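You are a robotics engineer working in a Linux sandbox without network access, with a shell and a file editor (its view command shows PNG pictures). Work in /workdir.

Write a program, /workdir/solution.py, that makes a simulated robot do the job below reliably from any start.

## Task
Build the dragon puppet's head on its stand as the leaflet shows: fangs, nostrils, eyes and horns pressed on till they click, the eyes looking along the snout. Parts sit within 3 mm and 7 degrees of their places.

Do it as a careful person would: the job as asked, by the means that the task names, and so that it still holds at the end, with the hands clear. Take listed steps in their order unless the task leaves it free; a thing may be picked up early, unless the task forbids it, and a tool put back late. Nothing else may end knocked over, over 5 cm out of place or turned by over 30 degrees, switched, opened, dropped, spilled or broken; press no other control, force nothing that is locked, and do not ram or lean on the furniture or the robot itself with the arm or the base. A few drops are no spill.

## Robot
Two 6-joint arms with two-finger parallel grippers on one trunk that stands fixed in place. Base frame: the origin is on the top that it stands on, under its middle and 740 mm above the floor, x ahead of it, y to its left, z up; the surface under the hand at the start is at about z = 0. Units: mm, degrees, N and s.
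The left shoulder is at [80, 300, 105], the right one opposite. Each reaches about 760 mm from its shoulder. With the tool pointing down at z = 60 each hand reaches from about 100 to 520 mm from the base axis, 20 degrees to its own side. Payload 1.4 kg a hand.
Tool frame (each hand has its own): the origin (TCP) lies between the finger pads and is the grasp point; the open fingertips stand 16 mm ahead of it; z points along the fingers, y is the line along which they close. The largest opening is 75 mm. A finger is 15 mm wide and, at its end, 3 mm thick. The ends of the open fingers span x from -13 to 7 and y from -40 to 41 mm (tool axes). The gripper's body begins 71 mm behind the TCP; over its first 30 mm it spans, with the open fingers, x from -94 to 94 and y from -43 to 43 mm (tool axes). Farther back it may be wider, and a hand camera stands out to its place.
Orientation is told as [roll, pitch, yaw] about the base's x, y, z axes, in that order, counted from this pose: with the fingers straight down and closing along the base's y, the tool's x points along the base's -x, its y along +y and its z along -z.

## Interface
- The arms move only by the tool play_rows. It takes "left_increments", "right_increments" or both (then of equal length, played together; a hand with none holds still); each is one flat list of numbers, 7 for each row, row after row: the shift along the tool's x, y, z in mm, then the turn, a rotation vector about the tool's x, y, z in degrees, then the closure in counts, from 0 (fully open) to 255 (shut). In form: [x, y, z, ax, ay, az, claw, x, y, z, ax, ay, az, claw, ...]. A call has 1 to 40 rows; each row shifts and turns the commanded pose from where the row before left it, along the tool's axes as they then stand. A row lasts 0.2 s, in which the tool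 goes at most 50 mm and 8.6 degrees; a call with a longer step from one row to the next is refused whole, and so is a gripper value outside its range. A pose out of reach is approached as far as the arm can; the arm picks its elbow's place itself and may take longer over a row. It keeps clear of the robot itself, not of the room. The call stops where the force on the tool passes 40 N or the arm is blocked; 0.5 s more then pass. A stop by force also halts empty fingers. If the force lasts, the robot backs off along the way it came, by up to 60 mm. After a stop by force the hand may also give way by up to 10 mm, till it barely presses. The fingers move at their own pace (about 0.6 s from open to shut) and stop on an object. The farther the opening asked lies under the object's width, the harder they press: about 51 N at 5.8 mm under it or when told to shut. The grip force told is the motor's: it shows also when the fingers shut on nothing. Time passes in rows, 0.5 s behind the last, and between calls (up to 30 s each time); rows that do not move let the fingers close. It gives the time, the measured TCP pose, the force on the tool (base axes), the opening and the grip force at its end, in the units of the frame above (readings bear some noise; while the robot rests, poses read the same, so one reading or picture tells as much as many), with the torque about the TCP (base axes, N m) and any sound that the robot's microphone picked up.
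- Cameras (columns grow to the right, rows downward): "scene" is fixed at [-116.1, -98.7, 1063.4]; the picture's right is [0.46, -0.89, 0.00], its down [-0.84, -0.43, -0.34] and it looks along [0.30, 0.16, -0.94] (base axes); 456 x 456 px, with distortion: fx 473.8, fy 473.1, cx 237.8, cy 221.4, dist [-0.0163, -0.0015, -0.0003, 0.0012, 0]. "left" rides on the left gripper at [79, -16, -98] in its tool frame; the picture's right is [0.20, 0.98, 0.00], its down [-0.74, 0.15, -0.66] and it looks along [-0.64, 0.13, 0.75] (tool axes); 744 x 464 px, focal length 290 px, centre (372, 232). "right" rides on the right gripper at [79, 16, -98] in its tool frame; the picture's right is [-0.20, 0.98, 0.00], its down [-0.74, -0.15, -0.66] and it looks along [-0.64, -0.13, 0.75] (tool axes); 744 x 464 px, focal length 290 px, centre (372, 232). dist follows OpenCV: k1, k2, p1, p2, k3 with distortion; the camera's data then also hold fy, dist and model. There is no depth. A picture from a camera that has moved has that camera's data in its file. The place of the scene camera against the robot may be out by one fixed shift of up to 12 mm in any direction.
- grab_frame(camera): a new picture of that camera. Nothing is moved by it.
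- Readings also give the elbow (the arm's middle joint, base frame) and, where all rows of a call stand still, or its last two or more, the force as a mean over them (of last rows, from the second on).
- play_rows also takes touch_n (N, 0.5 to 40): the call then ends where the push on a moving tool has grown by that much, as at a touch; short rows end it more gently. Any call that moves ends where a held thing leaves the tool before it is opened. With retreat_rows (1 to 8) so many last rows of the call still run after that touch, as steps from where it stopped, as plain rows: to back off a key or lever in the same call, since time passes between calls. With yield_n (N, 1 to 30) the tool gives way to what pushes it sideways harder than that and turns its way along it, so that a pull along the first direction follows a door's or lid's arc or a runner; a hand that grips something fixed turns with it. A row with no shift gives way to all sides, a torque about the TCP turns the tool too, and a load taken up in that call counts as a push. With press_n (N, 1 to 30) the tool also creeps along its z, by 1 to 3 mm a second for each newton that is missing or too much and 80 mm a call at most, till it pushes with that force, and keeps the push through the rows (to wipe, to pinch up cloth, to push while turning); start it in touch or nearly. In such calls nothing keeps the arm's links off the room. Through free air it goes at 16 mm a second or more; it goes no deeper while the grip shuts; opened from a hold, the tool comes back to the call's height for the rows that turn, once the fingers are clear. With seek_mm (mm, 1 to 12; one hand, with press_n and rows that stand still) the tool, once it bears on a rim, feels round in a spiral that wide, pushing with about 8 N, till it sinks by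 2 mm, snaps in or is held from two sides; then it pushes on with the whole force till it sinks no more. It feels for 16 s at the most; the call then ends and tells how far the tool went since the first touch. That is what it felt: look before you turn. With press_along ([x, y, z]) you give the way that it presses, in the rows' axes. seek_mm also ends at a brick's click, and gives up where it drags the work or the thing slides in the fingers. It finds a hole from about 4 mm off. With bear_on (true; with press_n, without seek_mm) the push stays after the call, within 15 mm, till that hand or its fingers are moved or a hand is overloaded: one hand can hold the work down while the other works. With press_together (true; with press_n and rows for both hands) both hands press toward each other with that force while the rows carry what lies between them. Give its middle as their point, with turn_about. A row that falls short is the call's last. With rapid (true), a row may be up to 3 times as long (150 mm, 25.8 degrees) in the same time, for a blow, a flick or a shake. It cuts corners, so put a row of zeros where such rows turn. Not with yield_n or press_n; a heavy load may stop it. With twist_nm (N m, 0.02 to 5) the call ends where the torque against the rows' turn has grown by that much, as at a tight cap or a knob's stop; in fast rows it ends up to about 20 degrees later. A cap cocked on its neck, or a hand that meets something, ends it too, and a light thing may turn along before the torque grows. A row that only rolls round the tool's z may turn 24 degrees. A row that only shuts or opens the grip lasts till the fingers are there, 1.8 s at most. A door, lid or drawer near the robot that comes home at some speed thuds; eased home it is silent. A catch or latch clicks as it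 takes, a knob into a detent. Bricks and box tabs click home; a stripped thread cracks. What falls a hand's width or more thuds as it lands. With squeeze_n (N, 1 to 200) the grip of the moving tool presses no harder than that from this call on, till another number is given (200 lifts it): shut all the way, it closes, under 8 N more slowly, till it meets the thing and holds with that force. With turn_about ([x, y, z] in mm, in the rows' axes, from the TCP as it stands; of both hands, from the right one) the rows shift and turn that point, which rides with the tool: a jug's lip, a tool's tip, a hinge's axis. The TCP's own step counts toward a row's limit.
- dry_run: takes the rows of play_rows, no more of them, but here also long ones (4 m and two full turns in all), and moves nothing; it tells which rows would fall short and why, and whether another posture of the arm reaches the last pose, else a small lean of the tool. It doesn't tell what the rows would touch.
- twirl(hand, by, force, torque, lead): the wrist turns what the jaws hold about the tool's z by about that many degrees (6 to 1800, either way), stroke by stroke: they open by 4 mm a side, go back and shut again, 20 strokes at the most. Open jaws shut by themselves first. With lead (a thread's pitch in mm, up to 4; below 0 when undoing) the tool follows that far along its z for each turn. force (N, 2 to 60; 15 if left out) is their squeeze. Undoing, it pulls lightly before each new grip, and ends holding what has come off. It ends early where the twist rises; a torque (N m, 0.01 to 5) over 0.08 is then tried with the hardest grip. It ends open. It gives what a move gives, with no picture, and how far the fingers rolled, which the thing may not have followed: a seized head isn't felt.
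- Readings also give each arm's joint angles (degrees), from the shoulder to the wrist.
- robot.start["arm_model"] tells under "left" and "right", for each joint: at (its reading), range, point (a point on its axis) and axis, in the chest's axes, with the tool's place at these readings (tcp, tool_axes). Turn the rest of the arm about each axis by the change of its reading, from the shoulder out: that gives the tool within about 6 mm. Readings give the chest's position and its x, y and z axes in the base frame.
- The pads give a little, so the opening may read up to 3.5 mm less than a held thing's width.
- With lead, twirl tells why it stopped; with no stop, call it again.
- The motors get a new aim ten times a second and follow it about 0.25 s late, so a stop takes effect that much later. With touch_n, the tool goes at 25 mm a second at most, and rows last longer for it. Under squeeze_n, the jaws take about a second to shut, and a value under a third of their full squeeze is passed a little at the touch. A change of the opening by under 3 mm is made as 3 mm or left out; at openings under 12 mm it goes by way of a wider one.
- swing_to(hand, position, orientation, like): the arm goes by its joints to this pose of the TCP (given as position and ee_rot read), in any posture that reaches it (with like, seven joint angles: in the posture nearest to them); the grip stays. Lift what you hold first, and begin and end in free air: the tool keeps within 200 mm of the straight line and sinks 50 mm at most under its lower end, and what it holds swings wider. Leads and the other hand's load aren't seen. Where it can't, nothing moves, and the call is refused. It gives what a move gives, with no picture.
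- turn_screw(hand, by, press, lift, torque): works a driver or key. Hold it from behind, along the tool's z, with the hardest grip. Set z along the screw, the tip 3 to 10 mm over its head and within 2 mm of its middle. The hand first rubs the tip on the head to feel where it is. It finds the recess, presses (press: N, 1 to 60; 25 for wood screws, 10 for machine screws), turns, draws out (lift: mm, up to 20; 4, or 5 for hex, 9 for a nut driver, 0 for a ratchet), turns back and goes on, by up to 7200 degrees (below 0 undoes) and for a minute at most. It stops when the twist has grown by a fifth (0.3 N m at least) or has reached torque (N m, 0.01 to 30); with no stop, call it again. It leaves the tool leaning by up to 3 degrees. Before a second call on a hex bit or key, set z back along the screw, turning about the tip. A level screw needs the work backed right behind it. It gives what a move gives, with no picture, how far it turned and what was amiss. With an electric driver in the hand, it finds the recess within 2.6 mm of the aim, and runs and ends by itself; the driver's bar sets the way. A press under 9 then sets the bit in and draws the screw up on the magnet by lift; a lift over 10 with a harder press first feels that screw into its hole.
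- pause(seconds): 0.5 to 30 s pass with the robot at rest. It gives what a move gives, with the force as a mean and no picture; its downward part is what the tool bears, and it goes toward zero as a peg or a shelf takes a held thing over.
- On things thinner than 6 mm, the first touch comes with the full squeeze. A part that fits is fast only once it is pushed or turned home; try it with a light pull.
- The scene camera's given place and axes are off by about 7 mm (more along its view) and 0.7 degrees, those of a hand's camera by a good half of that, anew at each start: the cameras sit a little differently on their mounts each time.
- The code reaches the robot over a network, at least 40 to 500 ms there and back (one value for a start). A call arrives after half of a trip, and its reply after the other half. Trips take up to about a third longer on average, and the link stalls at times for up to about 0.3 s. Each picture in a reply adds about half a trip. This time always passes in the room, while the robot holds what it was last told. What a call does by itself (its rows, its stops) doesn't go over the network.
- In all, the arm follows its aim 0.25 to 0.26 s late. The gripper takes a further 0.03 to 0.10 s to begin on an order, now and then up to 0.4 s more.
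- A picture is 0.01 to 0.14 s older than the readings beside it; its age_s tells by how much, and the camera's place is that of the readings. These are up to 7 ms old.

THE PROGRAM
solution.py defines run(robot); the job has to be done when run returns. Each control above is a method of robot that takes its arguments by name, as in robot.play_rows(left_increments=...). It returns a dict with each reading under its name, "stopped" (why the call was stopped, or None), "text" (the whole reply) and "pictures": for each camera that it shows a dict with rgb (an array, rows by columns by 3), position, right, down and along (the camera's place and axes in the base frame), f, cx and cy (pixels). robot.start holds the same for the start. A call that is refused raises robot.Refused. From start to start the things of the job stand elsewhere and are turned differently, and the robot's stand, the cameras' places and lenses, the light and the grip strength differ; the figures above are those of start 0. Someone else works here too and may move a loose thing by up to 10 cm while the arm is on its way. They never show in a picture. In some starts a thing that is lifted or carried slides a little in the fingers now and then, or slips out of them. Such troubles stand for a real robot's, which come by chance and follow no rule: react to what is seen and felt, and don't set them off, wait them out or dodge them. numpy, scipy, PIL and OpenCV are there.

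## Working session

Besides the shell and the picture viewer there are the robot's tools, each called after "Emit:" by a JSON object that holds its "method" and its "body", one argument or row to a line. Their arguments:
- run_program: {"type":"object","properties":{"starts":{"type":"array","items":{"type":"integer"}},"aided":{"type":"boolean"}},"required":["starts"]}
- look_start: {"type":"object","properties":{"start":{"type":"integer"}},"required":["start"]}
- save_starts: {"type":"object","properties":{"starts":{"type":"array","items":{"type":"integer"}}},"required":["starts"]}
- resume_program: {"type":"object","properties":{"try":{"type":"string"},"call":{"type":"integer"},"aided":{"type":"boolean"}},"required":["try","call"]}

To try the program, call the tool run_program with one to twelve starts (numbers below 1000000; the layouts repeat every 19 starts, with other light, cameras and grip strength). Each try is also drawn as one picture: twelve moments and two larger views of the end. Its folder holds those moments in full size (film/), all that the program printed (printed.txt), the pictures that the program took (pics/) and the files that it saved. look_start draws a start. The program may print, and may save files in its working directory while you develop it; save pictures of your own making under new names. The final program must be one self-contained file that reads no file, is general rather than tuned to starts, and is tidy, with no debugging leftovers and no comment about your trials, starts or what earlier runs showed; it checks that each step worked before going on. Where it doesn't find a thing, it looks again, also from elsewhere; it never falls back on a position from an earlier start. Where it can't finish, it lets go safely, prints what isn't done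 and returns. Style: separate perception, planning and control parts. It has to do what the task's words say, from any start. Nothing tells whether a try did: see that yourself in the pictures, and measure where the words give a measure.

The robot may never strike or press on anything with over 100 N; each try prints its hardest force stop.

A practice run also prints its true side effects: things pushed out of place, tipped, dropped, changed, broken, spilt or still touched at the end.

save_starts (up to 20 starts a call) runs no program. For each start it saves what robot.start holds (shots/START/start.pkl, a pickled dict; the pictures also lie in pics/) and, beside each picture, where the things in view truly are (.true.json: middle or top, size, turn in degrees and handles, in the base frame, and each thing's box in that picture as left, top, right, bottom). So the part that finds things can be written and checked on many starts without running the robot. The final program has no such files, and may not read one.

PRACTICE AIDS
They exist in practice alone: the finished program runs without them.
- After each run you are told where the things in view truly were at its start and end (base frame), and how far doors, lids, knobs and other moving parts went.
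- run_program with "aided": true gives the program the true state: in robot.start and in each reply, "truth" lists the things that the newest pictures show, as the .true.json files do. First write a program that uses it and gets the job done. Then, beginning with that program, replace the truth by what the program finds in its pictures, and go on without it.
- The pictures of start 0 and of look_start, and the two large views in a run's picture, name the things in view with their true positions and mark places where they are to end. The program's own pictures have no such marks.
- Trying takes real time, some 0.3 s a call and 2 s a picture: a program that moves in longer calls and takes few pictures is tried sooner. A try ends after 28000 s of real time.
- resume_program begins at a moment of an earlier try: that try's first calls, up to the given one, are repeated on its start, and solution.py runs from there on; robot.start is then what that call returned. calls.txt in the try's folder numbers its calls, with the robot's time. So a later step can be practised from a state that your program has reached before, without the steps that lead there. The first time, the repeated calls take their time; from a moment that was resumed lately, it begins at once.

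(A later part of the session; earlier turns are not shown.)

```bash
cd /workdir && cat src/g_grasping.py
```

```text
# ======================================================================
# Planning: grips and ways to carry a part
# ======================================================================

STANDOFF = 28.0
HOVER, APPROACH = 2.5, 13.0
PUSH = 30.0
HOLD_DOWN = 14.0
NUDGE = 32.0
GOOD_ENOUGH, STOPOVER, HANDOVER = 4.5, 2.0, 4.0
HAND_CORNERS = np.array([(104, 0, -93), (104, 0, -126), (-60, 0, -38)]
                        + [(x, y, -66) for x in (-97, -45, 7) for y in (-46, 46)])
SHUT_TIP = block(-4.5, 6.8, -2.7, 2.7, FINGERTIP, FINGERTIP)
FINGER_END = np.array([(x, y, z) for y in (0, 2.8) for x, z in ((6.8, FINGERTIP), (1, FINGERTIP), (-4.5, FINGERTIP))]
                      + [(x, y, z) for x, y, z in ((6.8, 4, 7), (-12, 4, 7), (6.8, 5.6, -2), (-20, 5.6, -2))])

# Grips: the tool's pose in the part's axes, the part's width, how far to open round it, and what speaks against it.
Grips = collections.namedtuple("Grips", "tools widths openings costs")
# One carry: the arm, its grip, the part's pose before and after, its cost, whether it ends at
# the "seat", on the "ground" or in the other "hand", and the grip that the other hand then takes.
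Carry = collections.namedtuple("Carry", "side grip start goal cost to onward", defaults=[None])


def chosen(grips, index):
    return Grips(*(field[index] for field in grips))


def joined(*several):
    return Grips(*map(np.concatenate, zip(*several)))


def spread_out(frames, points):
    """The same points in each of several frames."""
    return points @ frames[:, :3, :3].transpose(0, 2, 1) + frames[:, None, :3, 3]


def pad_margin(x, z):
    """How far points (tool axes) lie within the face of a finger."""
    return np.min([FINGERTIP - 0.7 - z, 6.6 - x, (x + 5 + 0.9 * (13.7 - z)) * 0.74, z + 16], 0)


def grips_in(kind, zone, count):
    """Random grips in a zone of a kind that lie well on the pads and leave the rest of the part alone."""
    across = zone.across * RANDOM.choice([-1, 1], (count, 1))
    # Cubing draws a share of the directions toward the part's own axes.
    along = unit(np.cross(across, RANDOM.normal(size=(count, 3)) ** RANDOM.choice([1, 1, 3], (count, 1)) + 1e-6))
    axes = np.stack([np.cross(across, along), across, along], -1)
    on_pad = np.c_[RANDOM.uniform(-5, 3, count), np.zeros(count), np.minimum(RANDOM.uniform(2, 14, count), 13)]
    tools = poses(axes, RANDOM.choice(zone.points, count) - (axes @ on_pad[..., None])[..., 0])
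    # Fingers that reach below the part's shoulder would meet its seat first, so most are lifted clear of that.
    lowest = (tools[:, 2, :3] @ (FINGER_END * [1, 0, 1]).T).min(1) + tools[:, 2, 3]
    lift = np.maximum(SHOULDERS.get(kind, -np.inf) + RANDOM.uniform(1.3, 3.0, count) - lowest, 0)
    tools[:, 2, 3] += np.where((lift < 7) & (RANDOM.random(count) < 0.8), lift, 0)
    local = (zone.points - tools[:, None, :3, 3]) @ axes
    cover = np.clip(pad_margin(local[..., 0], local[..., 2]) / 2.0, 0, 1).sum(1) / zone.enough
    spare = RANDOM.choice([5.5, 9.0, 14.0], count)
    grips = Grips(tools, np.full(count, zone.width), np.minimum(zone.width + spare, FULL_OPENING),
                  zone.drawback + 5 * (1 - np.minimum(cover, 1)) + 0.4 * (spare < 10) + 1.2 * (spare < 7))
    grips = chosen(grips, cover > 0.5)
    hand = spread_out(grips.tools, hand_balls("left", zone.width + 1.5)[:, :3])
    near = norm(hand - SHAPES[kind].centre) < SHAPES[kind].radius
    clash = np.zeros(near.shape, bool)
    clash[near] = SHAPES[kind].contains(hand[near], 0.2)
    return chosen(grips, ~clash.any(1))


@functools.cache
def grips_on(kind):
    count = 3000 if kind in SPUN else 9000 if kind == "eye" else 5000
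    grips = joined(*(grips_in(kind, zone, count) for zone in ZONES[kind]))
    if kind == "eye":
        spins = poses(turns_about(Z, RANDOM.uniform(0, 360, len(grips.tools))), np.zeros(3))
        grips = grips._replace(tools=spins @ grips.tools)
    return grips


def alike_poses(kind, frame, step=12):
    """All poses that leave a part as it is at this one."""
    if kind not in SPUN:
        return frame @ np.array(sameness(kind))
    towards = Z if abs(frame[2, 2]) < 0.95 else X
    spins = poses(turns_about(Z, np.arange(0, 360, step)), np.zeros(3))
    return pose(frames_along(frame[:3, 2], towards), frame[:3, 3]) @ spins


def pushing_aims(chain, point, force):
    """How far beyond its joints an arm has to aim to push with a force at a point."""
    return joint_torques(chain, point, force) / STIFFNESS


def leverage(chain, place):
    """How far (degrees a newton) the wrist has to aim beyond itself to press a part home."""
    return norm(pushing_aims(chain, place[..., :3, 3], -place[..., :3, 2])[..., 3:])


class Station:
    """Places at which a hand may be on a part. It comes with open fingers along its z, and carries along lift."""

    def __init__(self, space, places, lift, least=0.2, push=None, surcharge=0.0):
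        self.space, self.places, self.lift, self.least, self.push = space, places, lift, least, push
        self.surcharge = surcharge + np.zeros(len(places))

    def rough_costs(self, grips):
        """For each grip and place what speaks against it, going by the joints and the fingertips alone."""
        errors, tools = self.space.errors, self.places[None] @ grips.tools[:, None]
        lowest = (tools[..., 2, :3] @ HAND_CORNERS.T).min(-1) + tools[..., 2, 3]
        rows, columns = np.nonzero((lowest > 3) & (tools[..., 2, 2] < 0.5))
        joints = backward(errors.side, inverse(errors.ground.pose()) @ tools[rows, columns]) - errors.offsets.value
        good = reachable(joints, 2)
        rows, columns, joints = rows[good], columns[good], joints[good]
        tools = tools[rows, columns]
        cost = 3 * np.exp(-joint_margin(joints) / 4) + self.surcharge[columns] + self.space.wariness(tools)
        room = self.space.distances(spread_out(tools, HAND_CORNERS), 20.0).min(1) - 3
        cost += np.where(room > 0, 2.5 * np.exp(-np.abs(room) / 6), np.inf)
        if self.push is not None:
            beyond = pushing_aims(errors.chain(joints + errors.offsets.value), self.places[columns, :3, 3], self.push)
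            cost += 0.05 * norm(beyond[:, 3:]) + 0.2 * np.maximum(0, -joint_margin(joints + beyond))
        for s, widths in itertools.product((1, -1), (grips.widths, grips.openings)):
            live = np.nonzero(np.isfinite(cost))[0]
            ends = (FINGER_END + widths[rows[live], None, None] / 2 * Y) * [1, s, 1]
            room = self.space.distances(spread_out(tools[live], ends), 6.0).min(1)
            cost[live] += np.where(room > self.least, 0.6 * np.exp(-np.maximum(room - self.least, 0)), np.inf)
        costs = np.full((len(grips.tools), len(self.places)), np.inf)
        costs[rows, columns] = cost
        return costs

    def room_costs(self, grips, columns):
        """What more speaks against each grip at its place once the whole arm and its way are reckoned with."""
        tools = self.places[columns] @ grips.tools
        costs = np.zeros(len(tools))
        for shift, widths in ((0 * Z, grips.openings), (-STANDOFF * tools[:, :3, 2], grips.openings),
                              (-0.4 * STANDOFF * tools[:, :3, 2], grips.openings), (self.lift, grips.widths)):
            for width in np.unique(widths):
                todo = np.nonzero((widths == width) & np.isfinite(costs))[0]
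                if len(todo):
                    joints = self.space.errors.joints_for(moved_by(tools, shift)[todo])
                    room = self.space.clearance(joints, width, spare=3.0)
                    drawback = 0.4 * np.exp(-np.maximum(room, 0) / 2) + 1.5 * np.exp((JOINT_LOW[2] - joints[:, 2]) / 6)
                    possible = (room > self.least) & reachable(joints, 1.5 if self.least > 0 else -1.5)
                    costs[todo] += np.where(possible, drawback, np.inf)
        return costs


def best_grips(grips, stations, keep=1, rounds=12):
    """The grips that serve best at all the stations, with their whole costs, and for each its place in each."""
    tables = []
    for station in stations:
        table = station.rough_costs(grips)
        good = np.isfinite(table).any(1)
        grips, tables = chosen(grips, good), [earlier[good] for earlier in tables + [table]]
    sure = [np.full(table.shape, np.inf) for table in tables]
    for number in range(rounds):
        hope = grips.costs + sum(np.minimum(a, b).min(1) for a, b in zip(tables, sure))
        known = grips.costs + sum(table.min(1) for table in sure)
        open_ = np.nonzero(hope < np.sort(np.r_[known, [np.inf] * keep])[keep - 1] - 0.6)[0]
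        if not len(open_):
            break
        rows = open_[np.argsort(hope[open_] + 0.4 * number * RANDOM.random(len(open_)))[:200]]
        for station, table, exact in zip(stations, tables, sure):
            columns = (table[rows] + 0.2 * number * RANDOM.random(table[rows].shape)).argmin(1)
            new = table[rows, columns] < exact[rows].min(1)
            at = rows[new], columns[new]
            exact[at] = table[at] + station.room_costs(chosen(grips, at[0]), at[1])
            table[at] = np.inf
    known = grips.costs + sum(table.min(1) for table in sure)
    best = np.argsort(known)[:min(keep, np.isfinite(known).sum())]
    return chosen(grips._replace(costs=known), best), [table[best].argmin(1) for table in sure]


def plan_poke(space, spots, way, force):
    """A tool pose at which shut fingers can push on one of the spots along a way, and that spot."""
    count = 6000
    axes = frames_along(way + RANDOM.normal(size=(count, 3)) * 0.45, RANDOM.normal(size=(count, 3)))
    corners = SHUT_TIP @ axes.transpose(0, 2, 1)
    touched = RANDOM.choice(spots, count)
    tools = poses(axes, touched - corners.mean(1) - np.ptp(corners @ way, axis=1)[:, None] / 2 * way)
    joints, back = (space.errors.joints_for(moved_by(tools, -way * height)) for height in (6, STANDOFF))
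    beyond = pushing_aims(space.errors.chain_at(joints), touched, force * way)
    margin = np.min([joint_margin(each) for each in (joints, back, joints + beyond)], 0)
    costs = np.where((margin > 2) & (axes[:, :, 2] @ way > 0.55), 3 * np.exp(-np.abs(margin) / 5), np.inf)
    costs += 2 * (1 - axes[:, :, 2] @ way) + 0.05 * norm(beyond[:, 3:]) + space.wariness(tools)
    best = np.argsort(costs)[:min(400, np.isfinite(costs).sum())]
    things = Space(space.errors, [body for body in space.bodies if body.kind not in ("arm", "finger")])
    robot = Space(space.errors, [body for body in space.bodies if body.kind in ("arm", "finger")])
    for postures in (joints[best], back[best]):
        room, apart = things.clearance(postures, 0.0, spare=3.0), robot.clearance(postures, 0.0)
        costs[best] += np.where((room > 2.5) & (apart > 15), 6 * np.exp(-np.abs(apart - 15) / 6), np.inf)
    if not np.isfinite(costs[best]).any():
        raise NoWay("there is no room for a hand to push")
    index = best[costs[best].argmin()]
    return tools[index], touched[index]


def plan_pinch(world, skull, goal):
    """The arm and the grip that best pinch the snout of a skull that lies about at goal."""
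    grips = grips_in("skull", SNOUT, 4000)
    grips = grips._replace(openings=grips.widths + 20, costs=grips.costs + 3 * (1 + grips.tools[:, 2, 2]))
    options = []
    for side in SIDES:
        best = best_grips(grips, [Station(world.space(side, without=[skull]), goal[None], 0 * Z, 3.0)])[0]
        options += [(cost, side, chosen(best, 0)) for cost in best.costs]
    if not options:
        raise Trouble("no way to get at the snout")
    return min(options, key=lambda option: option[0])[1:]


def plan_nudge(space, body, ground):
    """A tool pose from which shut fingers can sweep a part into more room, their shift, and its cost."""
    count, centre = 3000, body.centre()
    points, floor = apply(body.pose(), body.shape.balls(2.0, 0.0)[:, :3]), ground(centre[None])[0]
    points = RANDOM.permutation(points)[:300]
    if points[:, 2].max() < floor + 2.6:
        return []
    ways = turns_about(Z, np.arange(0, 360, 10)) @ X
    beneath = ("table", "mat") if floor else ("table",)
    others = Space(None, [other for other in space.bodies if other.kind not in beneath])
    rooms = np.array([others.distances(points + step * ways[:, None]).min(1) for step in (0, 6, 15, NUDGE)])
    strain = np.min([np.abs(norm((centre + NUDGE * ways - arm_base(side))[:, :2]) - 330) for side in SIDES], 0)
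    free = (rooms[1:] > np.minimum(rooms[0] - 0.3, 5)).all(0) & (ground(centre + 1.5 * NUDGE * ways) == floor)
    drawbacks = np.where(free, strain / 15 - np.minimum(rooms[-1], 16) / 2, np.inf)
    index = RANDOM.integers(len(ways), size=count)
    ways, heights = ways[index], RANDOM.uniform(floor + 1, points[:, 2].max() - 1.6, count)
    axes = frames_along(RANDOM.normal(size=(count, 3)) * 0.4 - Z, RANDOM.normal(size=(count, 3)))
    tips = SHUT_TIP @ axes.transpose(0, 2, 1)
    in_lane = (points[:, 2] > heights[:, None]) & (np.abs(np.cross(ways, Z) @ (points - centre).T) < 7)
    thickness = np.ptp(tips @ ways[..., None], axis=1)[:, 0]
    behind = np.where(in_lane, ways @ (centre - points).T, 0).max(1) + thickness / 2 + 2.5
    places = (centre - behind[:, None] * ways - tips.mean(1)) * [1, 1, 0] + (heights - tips[..., 2].min(1))[:, None] * Z
    tools = poses(axes, places)
    stages = [space.errors.joints_for(moved_by(tools, shift))
              for shift in (0 * Z, STANDOFF * Z, 0.3 * NUDGE * ways, NUDGE * ways, NUDGE * ways + STANDOFF * Z)]
    tipping = (heights - floor) / (points[:, 2].max() - floor)
    costs = drawbacks[index] + 4 * tipping + 3 * (axes[:, :, 2] * ways).sum(1) ** 2
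    costs[~np.all([reachable(joints) for joints in stages], 0) | ~in_lane.any(1)] = np.inf
    costs[space.distances(spread_out(tools, SHUT_TIP), 3.0).min(1) < 0.3] = np.inf
    best = np.argsort(costs)[:min(300, np.isfinite(costs).sum())]
    for joints in stages:
        best = best[space.clearance(joints[best], 0.0, spare=3.0) > 0.3]
    return [(tools[k], NUDGE * ways[k], costs[k]) for k in best[:1]]


def resting(kind, up, yaw, spot):
    """The pose of a kind that lies on a spot with its direction up pointing up."""
    shape, rotation = SHAPES[kind], turn(yaw * Z) @ turn_onto(up, Z)
    return pose(rotation, spot + (shape.centre @ up - (shape.points @ up).min()) * Z - rotation @ shape.centre)


def askew(kind, rest, tilt):
    """A resting pose tilted by a rotation vector, still touching the ground."""
    shape = SHAPES[kind]
    tilted = turned_about(rest, turn(tilt), apply(rest, shape.centre))
    return shifted(tilted, (apply(rest, shape.points)[:, 2].min() - apply(tilted, shape.points)[:, 2].min()) * Z)


def fallen(kind, frame):
    """The pose that a part comes to rest in when it is let go askew."""
    tilt = angle_between(frame[:3, 2], Z)
    change = min((tilt - angle_between(up, Z) for up, _ in RESTS[kind]), key=abs)
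    return askew(kind, frame, change * unit(np.cross(frame[:3, 2], Z))) if kind in TURNED else frame


def between_hands(side, opening, other_tools, other_opening):
    """About the least gap between one hand and the other at each of some poses in its axes."""
    bodies = hand_bodies(Frame(np.eye(4)), opening) + [fixed("arm", CAMERA_BOX[side], np.eye(4))]
    balls = hand_balls(OTHER[side], other_opening)
    centres = spread_out(other_tools, balls[:, :3])
    gaps = [body.shape.outside(centres - body.pose()[:3, 3]) - (8 if body.kind == "arm" else 0) for body in bodies]
    return (np.min(gaps, 0) - balls[:, 3]).min(1)


def hand_pairs(kind, side, givers, takers):
    """Yields grips in which both hands can be on a part, the best first: the giver's index, the taker, their cost."""
    first, second = (RANDOM.integers(len(grips.costs), size=30000) for grips in (givers, takers))
    same = np.array(sameness(kind)) if kind not in SPUN else alike_poses(kind, np.eye(4))
    takers = chosen(takers, second)._replace(tools=RANDOM.choice(same, len(second)) @ takers.tools[second])
    relative = np.linalg.inv(givers.tools)[first] @ takers.tools
    tips = norm(relative[:, :3, 3] + 8 * relative[:, :3, 2] - 8 * Z)
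    costs = givers.costs[first] + takers.costs + np.maximum(relative[:, 2, 2], 0)
    order = np.argsort(costs + RANDOM.random(len(costs)))
    order = order[(relative[order, 2, 2] < 0.55) & (tips[order] > 4)][:3000]
    for index in order:
        giver, taker = chosen(givers, first[index]), chosen(takers, index)
        coming = relative[index] @ poses(np.eye(3), -np.array([0, 12, STANDOFF])[:, None] * Z)
        going = moved_by(relative[index], np.array([0, 12, STANDOFF])[:, None] * Z)
        if all(between_hands(side, *state).min() > 3 for state in (
                (giver.widths, coming[:1], taker.widths), (giver.widths, coming, taker.openings),
                (giver.openings, going, taker.widths))):
            yield first[index], taker, costs[index]


def meeting_pose(kind, grips, spaces):
    """A pose of a part in the air at which both arms can have their grips on it."""
    count = 5000
    rotations = Rotation.random(count, RANDOM).as_matrix()
    middles = RANDOM.uniform([190, -170, 110], [400, 170, 330], (count, 3))
    parts = poses(rotations, middles - rotations @ SHAPES[kind].centre)
    costs, postures = middles[:, 2] / 150, {}
    for side, grip in grips.items():
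        postures[side] = [spaces[side].errors.joints_for(parts @ grip.tools @ pose(None, -back * Z))
                          for back in (0, 45)]
        margin = np.min([joint_margin(joints) for joints in postures[side]], 0)
        costs += np.where(margin > 3, 3 * np.exp(-np.abs(margin) / 8), np.inf)
    best = np.argsort(costs)[:min(60, np.isfinite(costs).sum())]
    for side, grip in grips.items():
        load = load_balls(SHAPES[kind], inverse(grip.tools))
        for joints in postures[side]:
            best = best[spaces[side].clearance(joints[best], grip.openings, load) > 20]
    for index in best:
        links = link_bodies(ToolFrame(spaces["left"].errors, postures["left"][0][index], 0.0))
        if Space(spaces["right"].errors, links).clearance(postures["right"][0][index], grips["right"].openings)[0] > 20:
            return parts[index]
    raise NoWay("the hands cannot meet")


class CarryPlanner:
    """Finds how a part gets to its seat: at once, by way of the mat, or from hand to hand."""

    def __init__(self, world, seat, body=None, side=None):
        """It plans for a body that is yet to be gripped, or for what the hand on one side holds."""
        self.world, self.body, self.kind, self.seat = world, body, seat.kind, seat
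        self.spaces = {each: world.space(each, without=[body]) for each in SIDES}
        goal = world.seat_pose(seat)
        self.seating = {each: Station(space, alike_poses(self.kind, goal), (seat.depth + APPROACH) * goal[:3, 2],
                                      0.9 if body else -0.3, -0.5 * PUSH * goal[:3, 2])
                        for each, space in self.spaces.items()}
        if body:
            self.grips, self.start, self.may_seat = grips_on(self.kind), body.pose(), body.sure
            self.pick_from(alike_poses(self.kind, self.start))
        else:
            held = world.held[side]
            grip = held.grip._replace(tools=inverse(held.in_hand()), costs=0.0)
            self.grips, self.start = Grips(*map(np.array, zip(grip))), world.tools[side].pose() @ held.in_hand()
            self.may_seat, self.tries = held.tries < 2, held.tries
            self.starts, self.picking = self.start[None], {side: []}

    def pick_from(self, starts):
        self.starts, places = starts, moved_by(starts, self.world.settling(self.body) * Z)
        self.picking = {side: [Station(space, places, 20 * Z)] for side, space in self.spaces.items()}

    def carries(self, side, station, to):
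        grips, places = best_grips(self.grips, self.picking[side] + [station])
        return [Carry(side, chosen(grips, 0), self.starts[places[0][0] if self.body else 0], station.places[goal],
                      grips.costs[0], to) for goal in places[-1]]

    def direct(self):
        return [carry for side in self.picking if self.may_seat
                for carry in self.carries(side, self.seating[side], "seat")]

    def outlook(self):
        """About what it costs to bring the body to its seat, and which arm will go for it."""
        nearer = min(SIDES, key=lambda side: norm(self.start[:3, 3] - arm_base(side)))
        return min([(carry.cost, carry.side) for carry in self.direct()] + [(20.0, nearer)])

    def stopovers(self):
        """Poses in which the part may be let go, how far askew (0 to 1) each is, and which rest it then comes to."""
        kind, spun, options = self.kind, self.kind in SPUN, []
        ways = RESTS[kind] * ((42 if spun else 120) // len(RESTS[kind]))
        for number, ((up, slant), spot) in enumerate(zip(ways, self.world.free_spots(kind, self.body, len(ways)))):
            for rest in alike_poses(kind, resting(kind, up, RANDOM.uniform(0, 360), spot), 30):
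                axis = rest[:3, 1] if spun else turn(RANDOM.uniform(0, 360) * Z) @ X
                if not spun or abs(axis[2]) < 0.55:
                    shares = (0, 0.6, -0.6, 1, -1) if slant and abs(axis[2]) < 0.1 else (0,)
                    options += [(askew(kind, rest, share * slant * axis), abs(share), number) for share in shares]
        return map(np.array, zip(*options))

    def prospects(self):
        """Stopovers and, for each arm, grips, all with about what it takes from there till the part is seated."""
        places, slants, rests = self.stopovers()
        every, spun = grips_on(self.kind), self.kind in SPUN
        some = chosen(every, RANDOM.permutation(len(every.costs))[:300 if spun else 1200])
        grips, tables, ahead = {}, {}, {}
        for side, space in self.spaces.items():
            finals = best_grips(every, [self.seating[side]], 100 if spun else 400)[0]
            grips[side] = joined(finals, some)
            tables[side] = Station(space, places, 20 * Z).rough_costs(grips[side])
            ahead[side] = np.where(np.arange(len(grips[side].costs)) < len(finals.costs), 0.0, np.inf)
        for _ in range(3):
            from_rest = np.full(rests.max() + 1, np.inf)
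            for side, table in tables.items():
                costs = (table + (grips[side].costs + ahead[side])[:, None]).min(0)
                np.minimum.at(from_rest, rests[slants == 0], costs[slants == 0])
            from_place = STOPOVER + slants + from_rest[rests]
            ahead = {side: np.minimum(ahead[side], (table + from_place).min(1)) for side, table in tables.items()}
        grips = {side: each._replace(costs=each.costs + ahead[side]) for side, each in grips.items()}
        return places, from_place, {side: chosen(each, np.isfinite(each.costs)) for side, each in grips.items()}

    def by_way_of_ground(self, side):
        places, costs, _ = self.prospects
        good = np.isfinite(costs)
        return self.carries(side, Station(self.spaces[side], places[good], 20 * Z, surcharge=costs[good]), "ground") \
            if good.any() else []

    def from_hand_to_hand(self, side):
        givers, starts = best_grips(self.grips, self.picking[side], 250) if self.body else (self.grips, [[0]])
        takers = self.prospects[2][OTHER[side]]
        if not len(givers.costs) or not len(takers.costs):
            return []
        for index, taker, cost in itertools.islice(hand_pairs(self.kind, side, givers, takers), 25):
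            giver = chosen(givers, index)
            with contextlib.suppress(NoWay):
                goal = meeting_pose(self.kind, {side: giver, OTHER[side]: taker}, self.spaces)
                return [Carry(side, giver, self.starts[starts[0][index]], goal, HANDOVER + cost, "hand", taker)]
        return []

    def options(self):
        options = self.direct()
        for more, bother in ((self.by_way_of_ground, 0), (self.from_hand_to_hand, HANDOVER + 2)):
            if min((carry.cost for carry in options), default=np.inf) > GOOD_ENOUGH + bother:
                options += [carry._replace(cost=0.8 * carry.cost + 0.6)
                            for side in self.picking for carry in more(side)]
        return options

    def plan(self):
        """The best carry. As a last resort, wide open fingers meet a long part askew and turn it as they close."""
        options = self.options()
        for roll in (10, 20) if self.body and self.kind in ("jaw", "skull") else ():
            if not options:
                self.grips = self.grips._replace(openings=np.minimum(self.grips.widths + 12 + 0.6 * roll, FULL_OPENING))
                rolls = [turned_about(np.eye(4), turn(s * roll * X), self.body.shape.centre) for s in (1, -1)]
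                self.pick_from(self.start @ rolls)
                options = self.options()
        if not options and not self.body:
            self.may_seat = self.tries < 5
            options = self.direct() or [self.plan_release()]
        if not options:
            raise NoGrip(f"no way to carry the {self.kind}")
        return min(options, key=lambda carry: carry.cost)

    def plan_nudge(self):
        """The arm that best sweeps the body into more room, its tool's pose before that, and the shift."""
        options = [(side, *nudge) for side, space in self.spaces.items()
                   for nudge in plan_nudge(space, self.body, self.world.ground)]
        if not options or afloat(self.body, self.world.ground) < -5:
            raise Trouble(f"no way to get at the {self.kind}")
        return min(options, key=lambda option: option[-1])[:-1]

    def plan_release(self):
        """A carry that puts the held part down anywhere."""
        (side,), up = self.picking, self.start[2, :3]
        spots = self.world.free_spots(self.kind, None, 200)
        as_held = [resting(self.kind, up, RANDOM.uniform(0, 360), spot) for spot in spots]
        for places in (next(self.stopovers()), np.array(as_held)):
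            for carry in self.carries(side, Station(self.spaces[side], places, 20 * Z), "ground"):
                return carry
        raise NoWay(f"there is no place to put the {self.kind} down")

    def plan_press(self):
        """A grip in which to set the body right and press it home, such that the other hand can hold the head down."""
        goal = self.world.seat_pose(self.seat)
        options, goals, up = [], alike_poses(self.kind, goal), goal[:3, 2]
        starts = goals @ pose(turn(self.body.spin * Z), self.body.rise * Z)
        for side, space in self.spaces.items():
            stations = [Station(space, goals, 0 * Z, 0.9, -3 * PUSH * up)]
            if self.body.spin:
                stations.append(Station(space, starts, 0 * Z))
            grips, (places, *_) = best_grips(self.grips, stations, 4)
            options += [Carry(side, chosen(grips, k), starts[place], goals[place], grips.costs[k], "seat")
                        for k, place in enumerate(places)]
        for carry in sorted(options, key=lambda carry: carry.cost + RANDOM.random()):
            if self.can_hold_down(carry):
                return carry
        raise Trouble(f"no way to press the {self.kind}")

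    def can_hold_down(self, carry):
        spots, errors = self.world.holding_spots(self.seat), self.spaces[carry.side].errors
        if not len(spots) or not self.seat.clicks:
            return True
        arm = arm_bodies(ToolFrame(errors, errors.joints_for(carry.goal @ carry.grip.tools), 0.0), carry.grip.widths)
        space, spots = self.spaces[OTHER[carry.side]], apply(self.world.base(self.seat).pose(), spots)
        with contextlib.suppress(NoWay):
            return plan_poke(Space(space.errors, space.bodies + arm), spots, -Z, HOLD_DOWN)
```

```bash
cd /workdir && cat pm.py; tail -5 runs/039_start1997/calls.txt | cut -c1-220; grep -n -i "click" runs/039_start1997/calls.txt | cut -c1-200 | head -30; ls runs/039_start1997/pics | tail -6
```

```text
"""pm.py RUN lo hi [scale] [cols]: montage of an unaided run's pictures"""
import sys,glob,re,cv2,numpy as np,json
from mont import mont
run,lo,hi=sys.argv[1],int(sys.argv[2]),int(sys.argv[3])
scale=float(sys.argv[4]) if len(sys.argv)>4 else 0.36
cols=int(sys.argv[5]) if len(sys.argv)>5 else 5
fs=sorted(glob.glob(f'runs/{run}/pics/*.png'),key=lambda f:int(re.search(r'pics/(\d+)',f)[1]))
ims=[]
for f in fs:
    n=int(re.search(r'pics/(\d+)',f)[1])
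    if lo<=n<=hi:
        im=cv2.imread(f); 
        if 'scene' not in f: im=np.ascontiguousarray(im[::-1,::-1])
        im=(255*(im/255.)**0.75).astype(np.uint8)
        cv2.putText(im,f.split('/')[-1][:-4],(5,45),0,1.4,(255,255,255),3)
        ims.append(im)
print(len(ims))
mont(ims,cols,scale=scale)
1515 3644.2 s play_rows
1516 3644.3 s grab_frame
1517 3651.8 s play_rows
1518 3651.9 s grab_frame
1519 3661.5 s play_rows
994_right.json
994_right.png
996_right.json
996_right.png
999_left.json
999_left.png
```

```bash
cd /workdir && awk '{print}' runs/039_start1997/calls.txt | awk 'NR>1 && $2-prev>20 {print $1,$2,$2-prev} {prev=$2}' | tail -50 | tr '\n' ';'; echo; python3 pm.py 039_start1997 1460 1519 0.4 4
```

```text
48 149.7 36.9;
22
```

View /workdir/tmp/a.png

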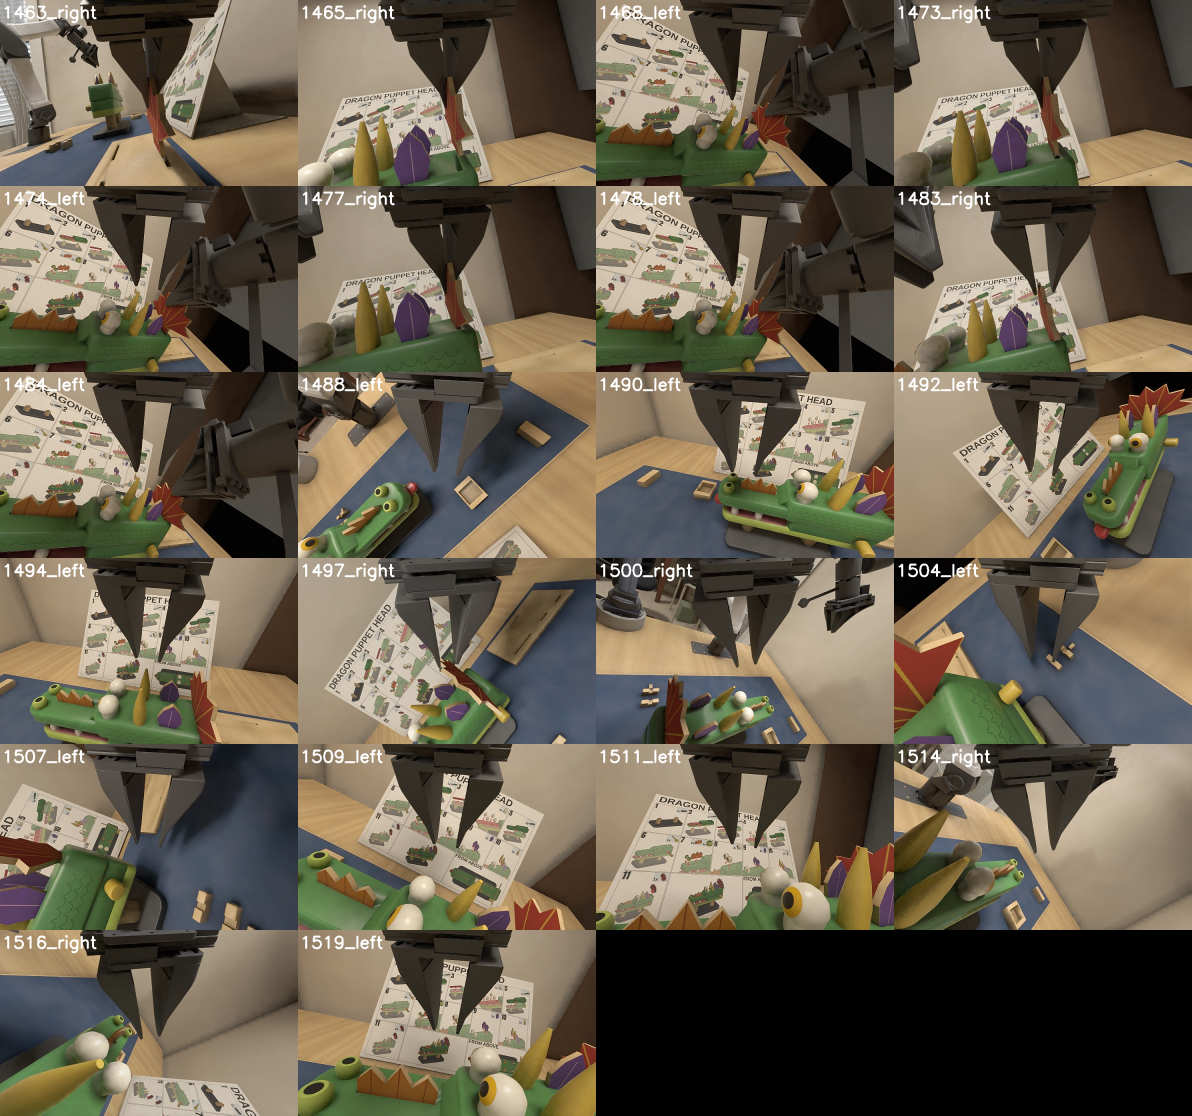

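```bash
cd /workdir && awk '$2>2300 && $2<2900 && $3=="grab_frame"{printf "%s:%s ",$1,$2}' runs/039_start1997/calls.txt; awk '$3=="grab_frame"{printf "%s:%s ",$1,$2}' runs/039_start1997/calls.txt | tr ' ' '\n' | tail -3; sed -n '1000p;1100p;1200p;1300p' runs/039_start1997/calls.txt; python3 pm.py 039_start1997 1010 1150 0.27 6
```

```text
1000 2375.6 s play_rows
1100 2650.8 s play_rows
1200 2851.8 s dry_run
1300 3060.0 s play_rows
42
```

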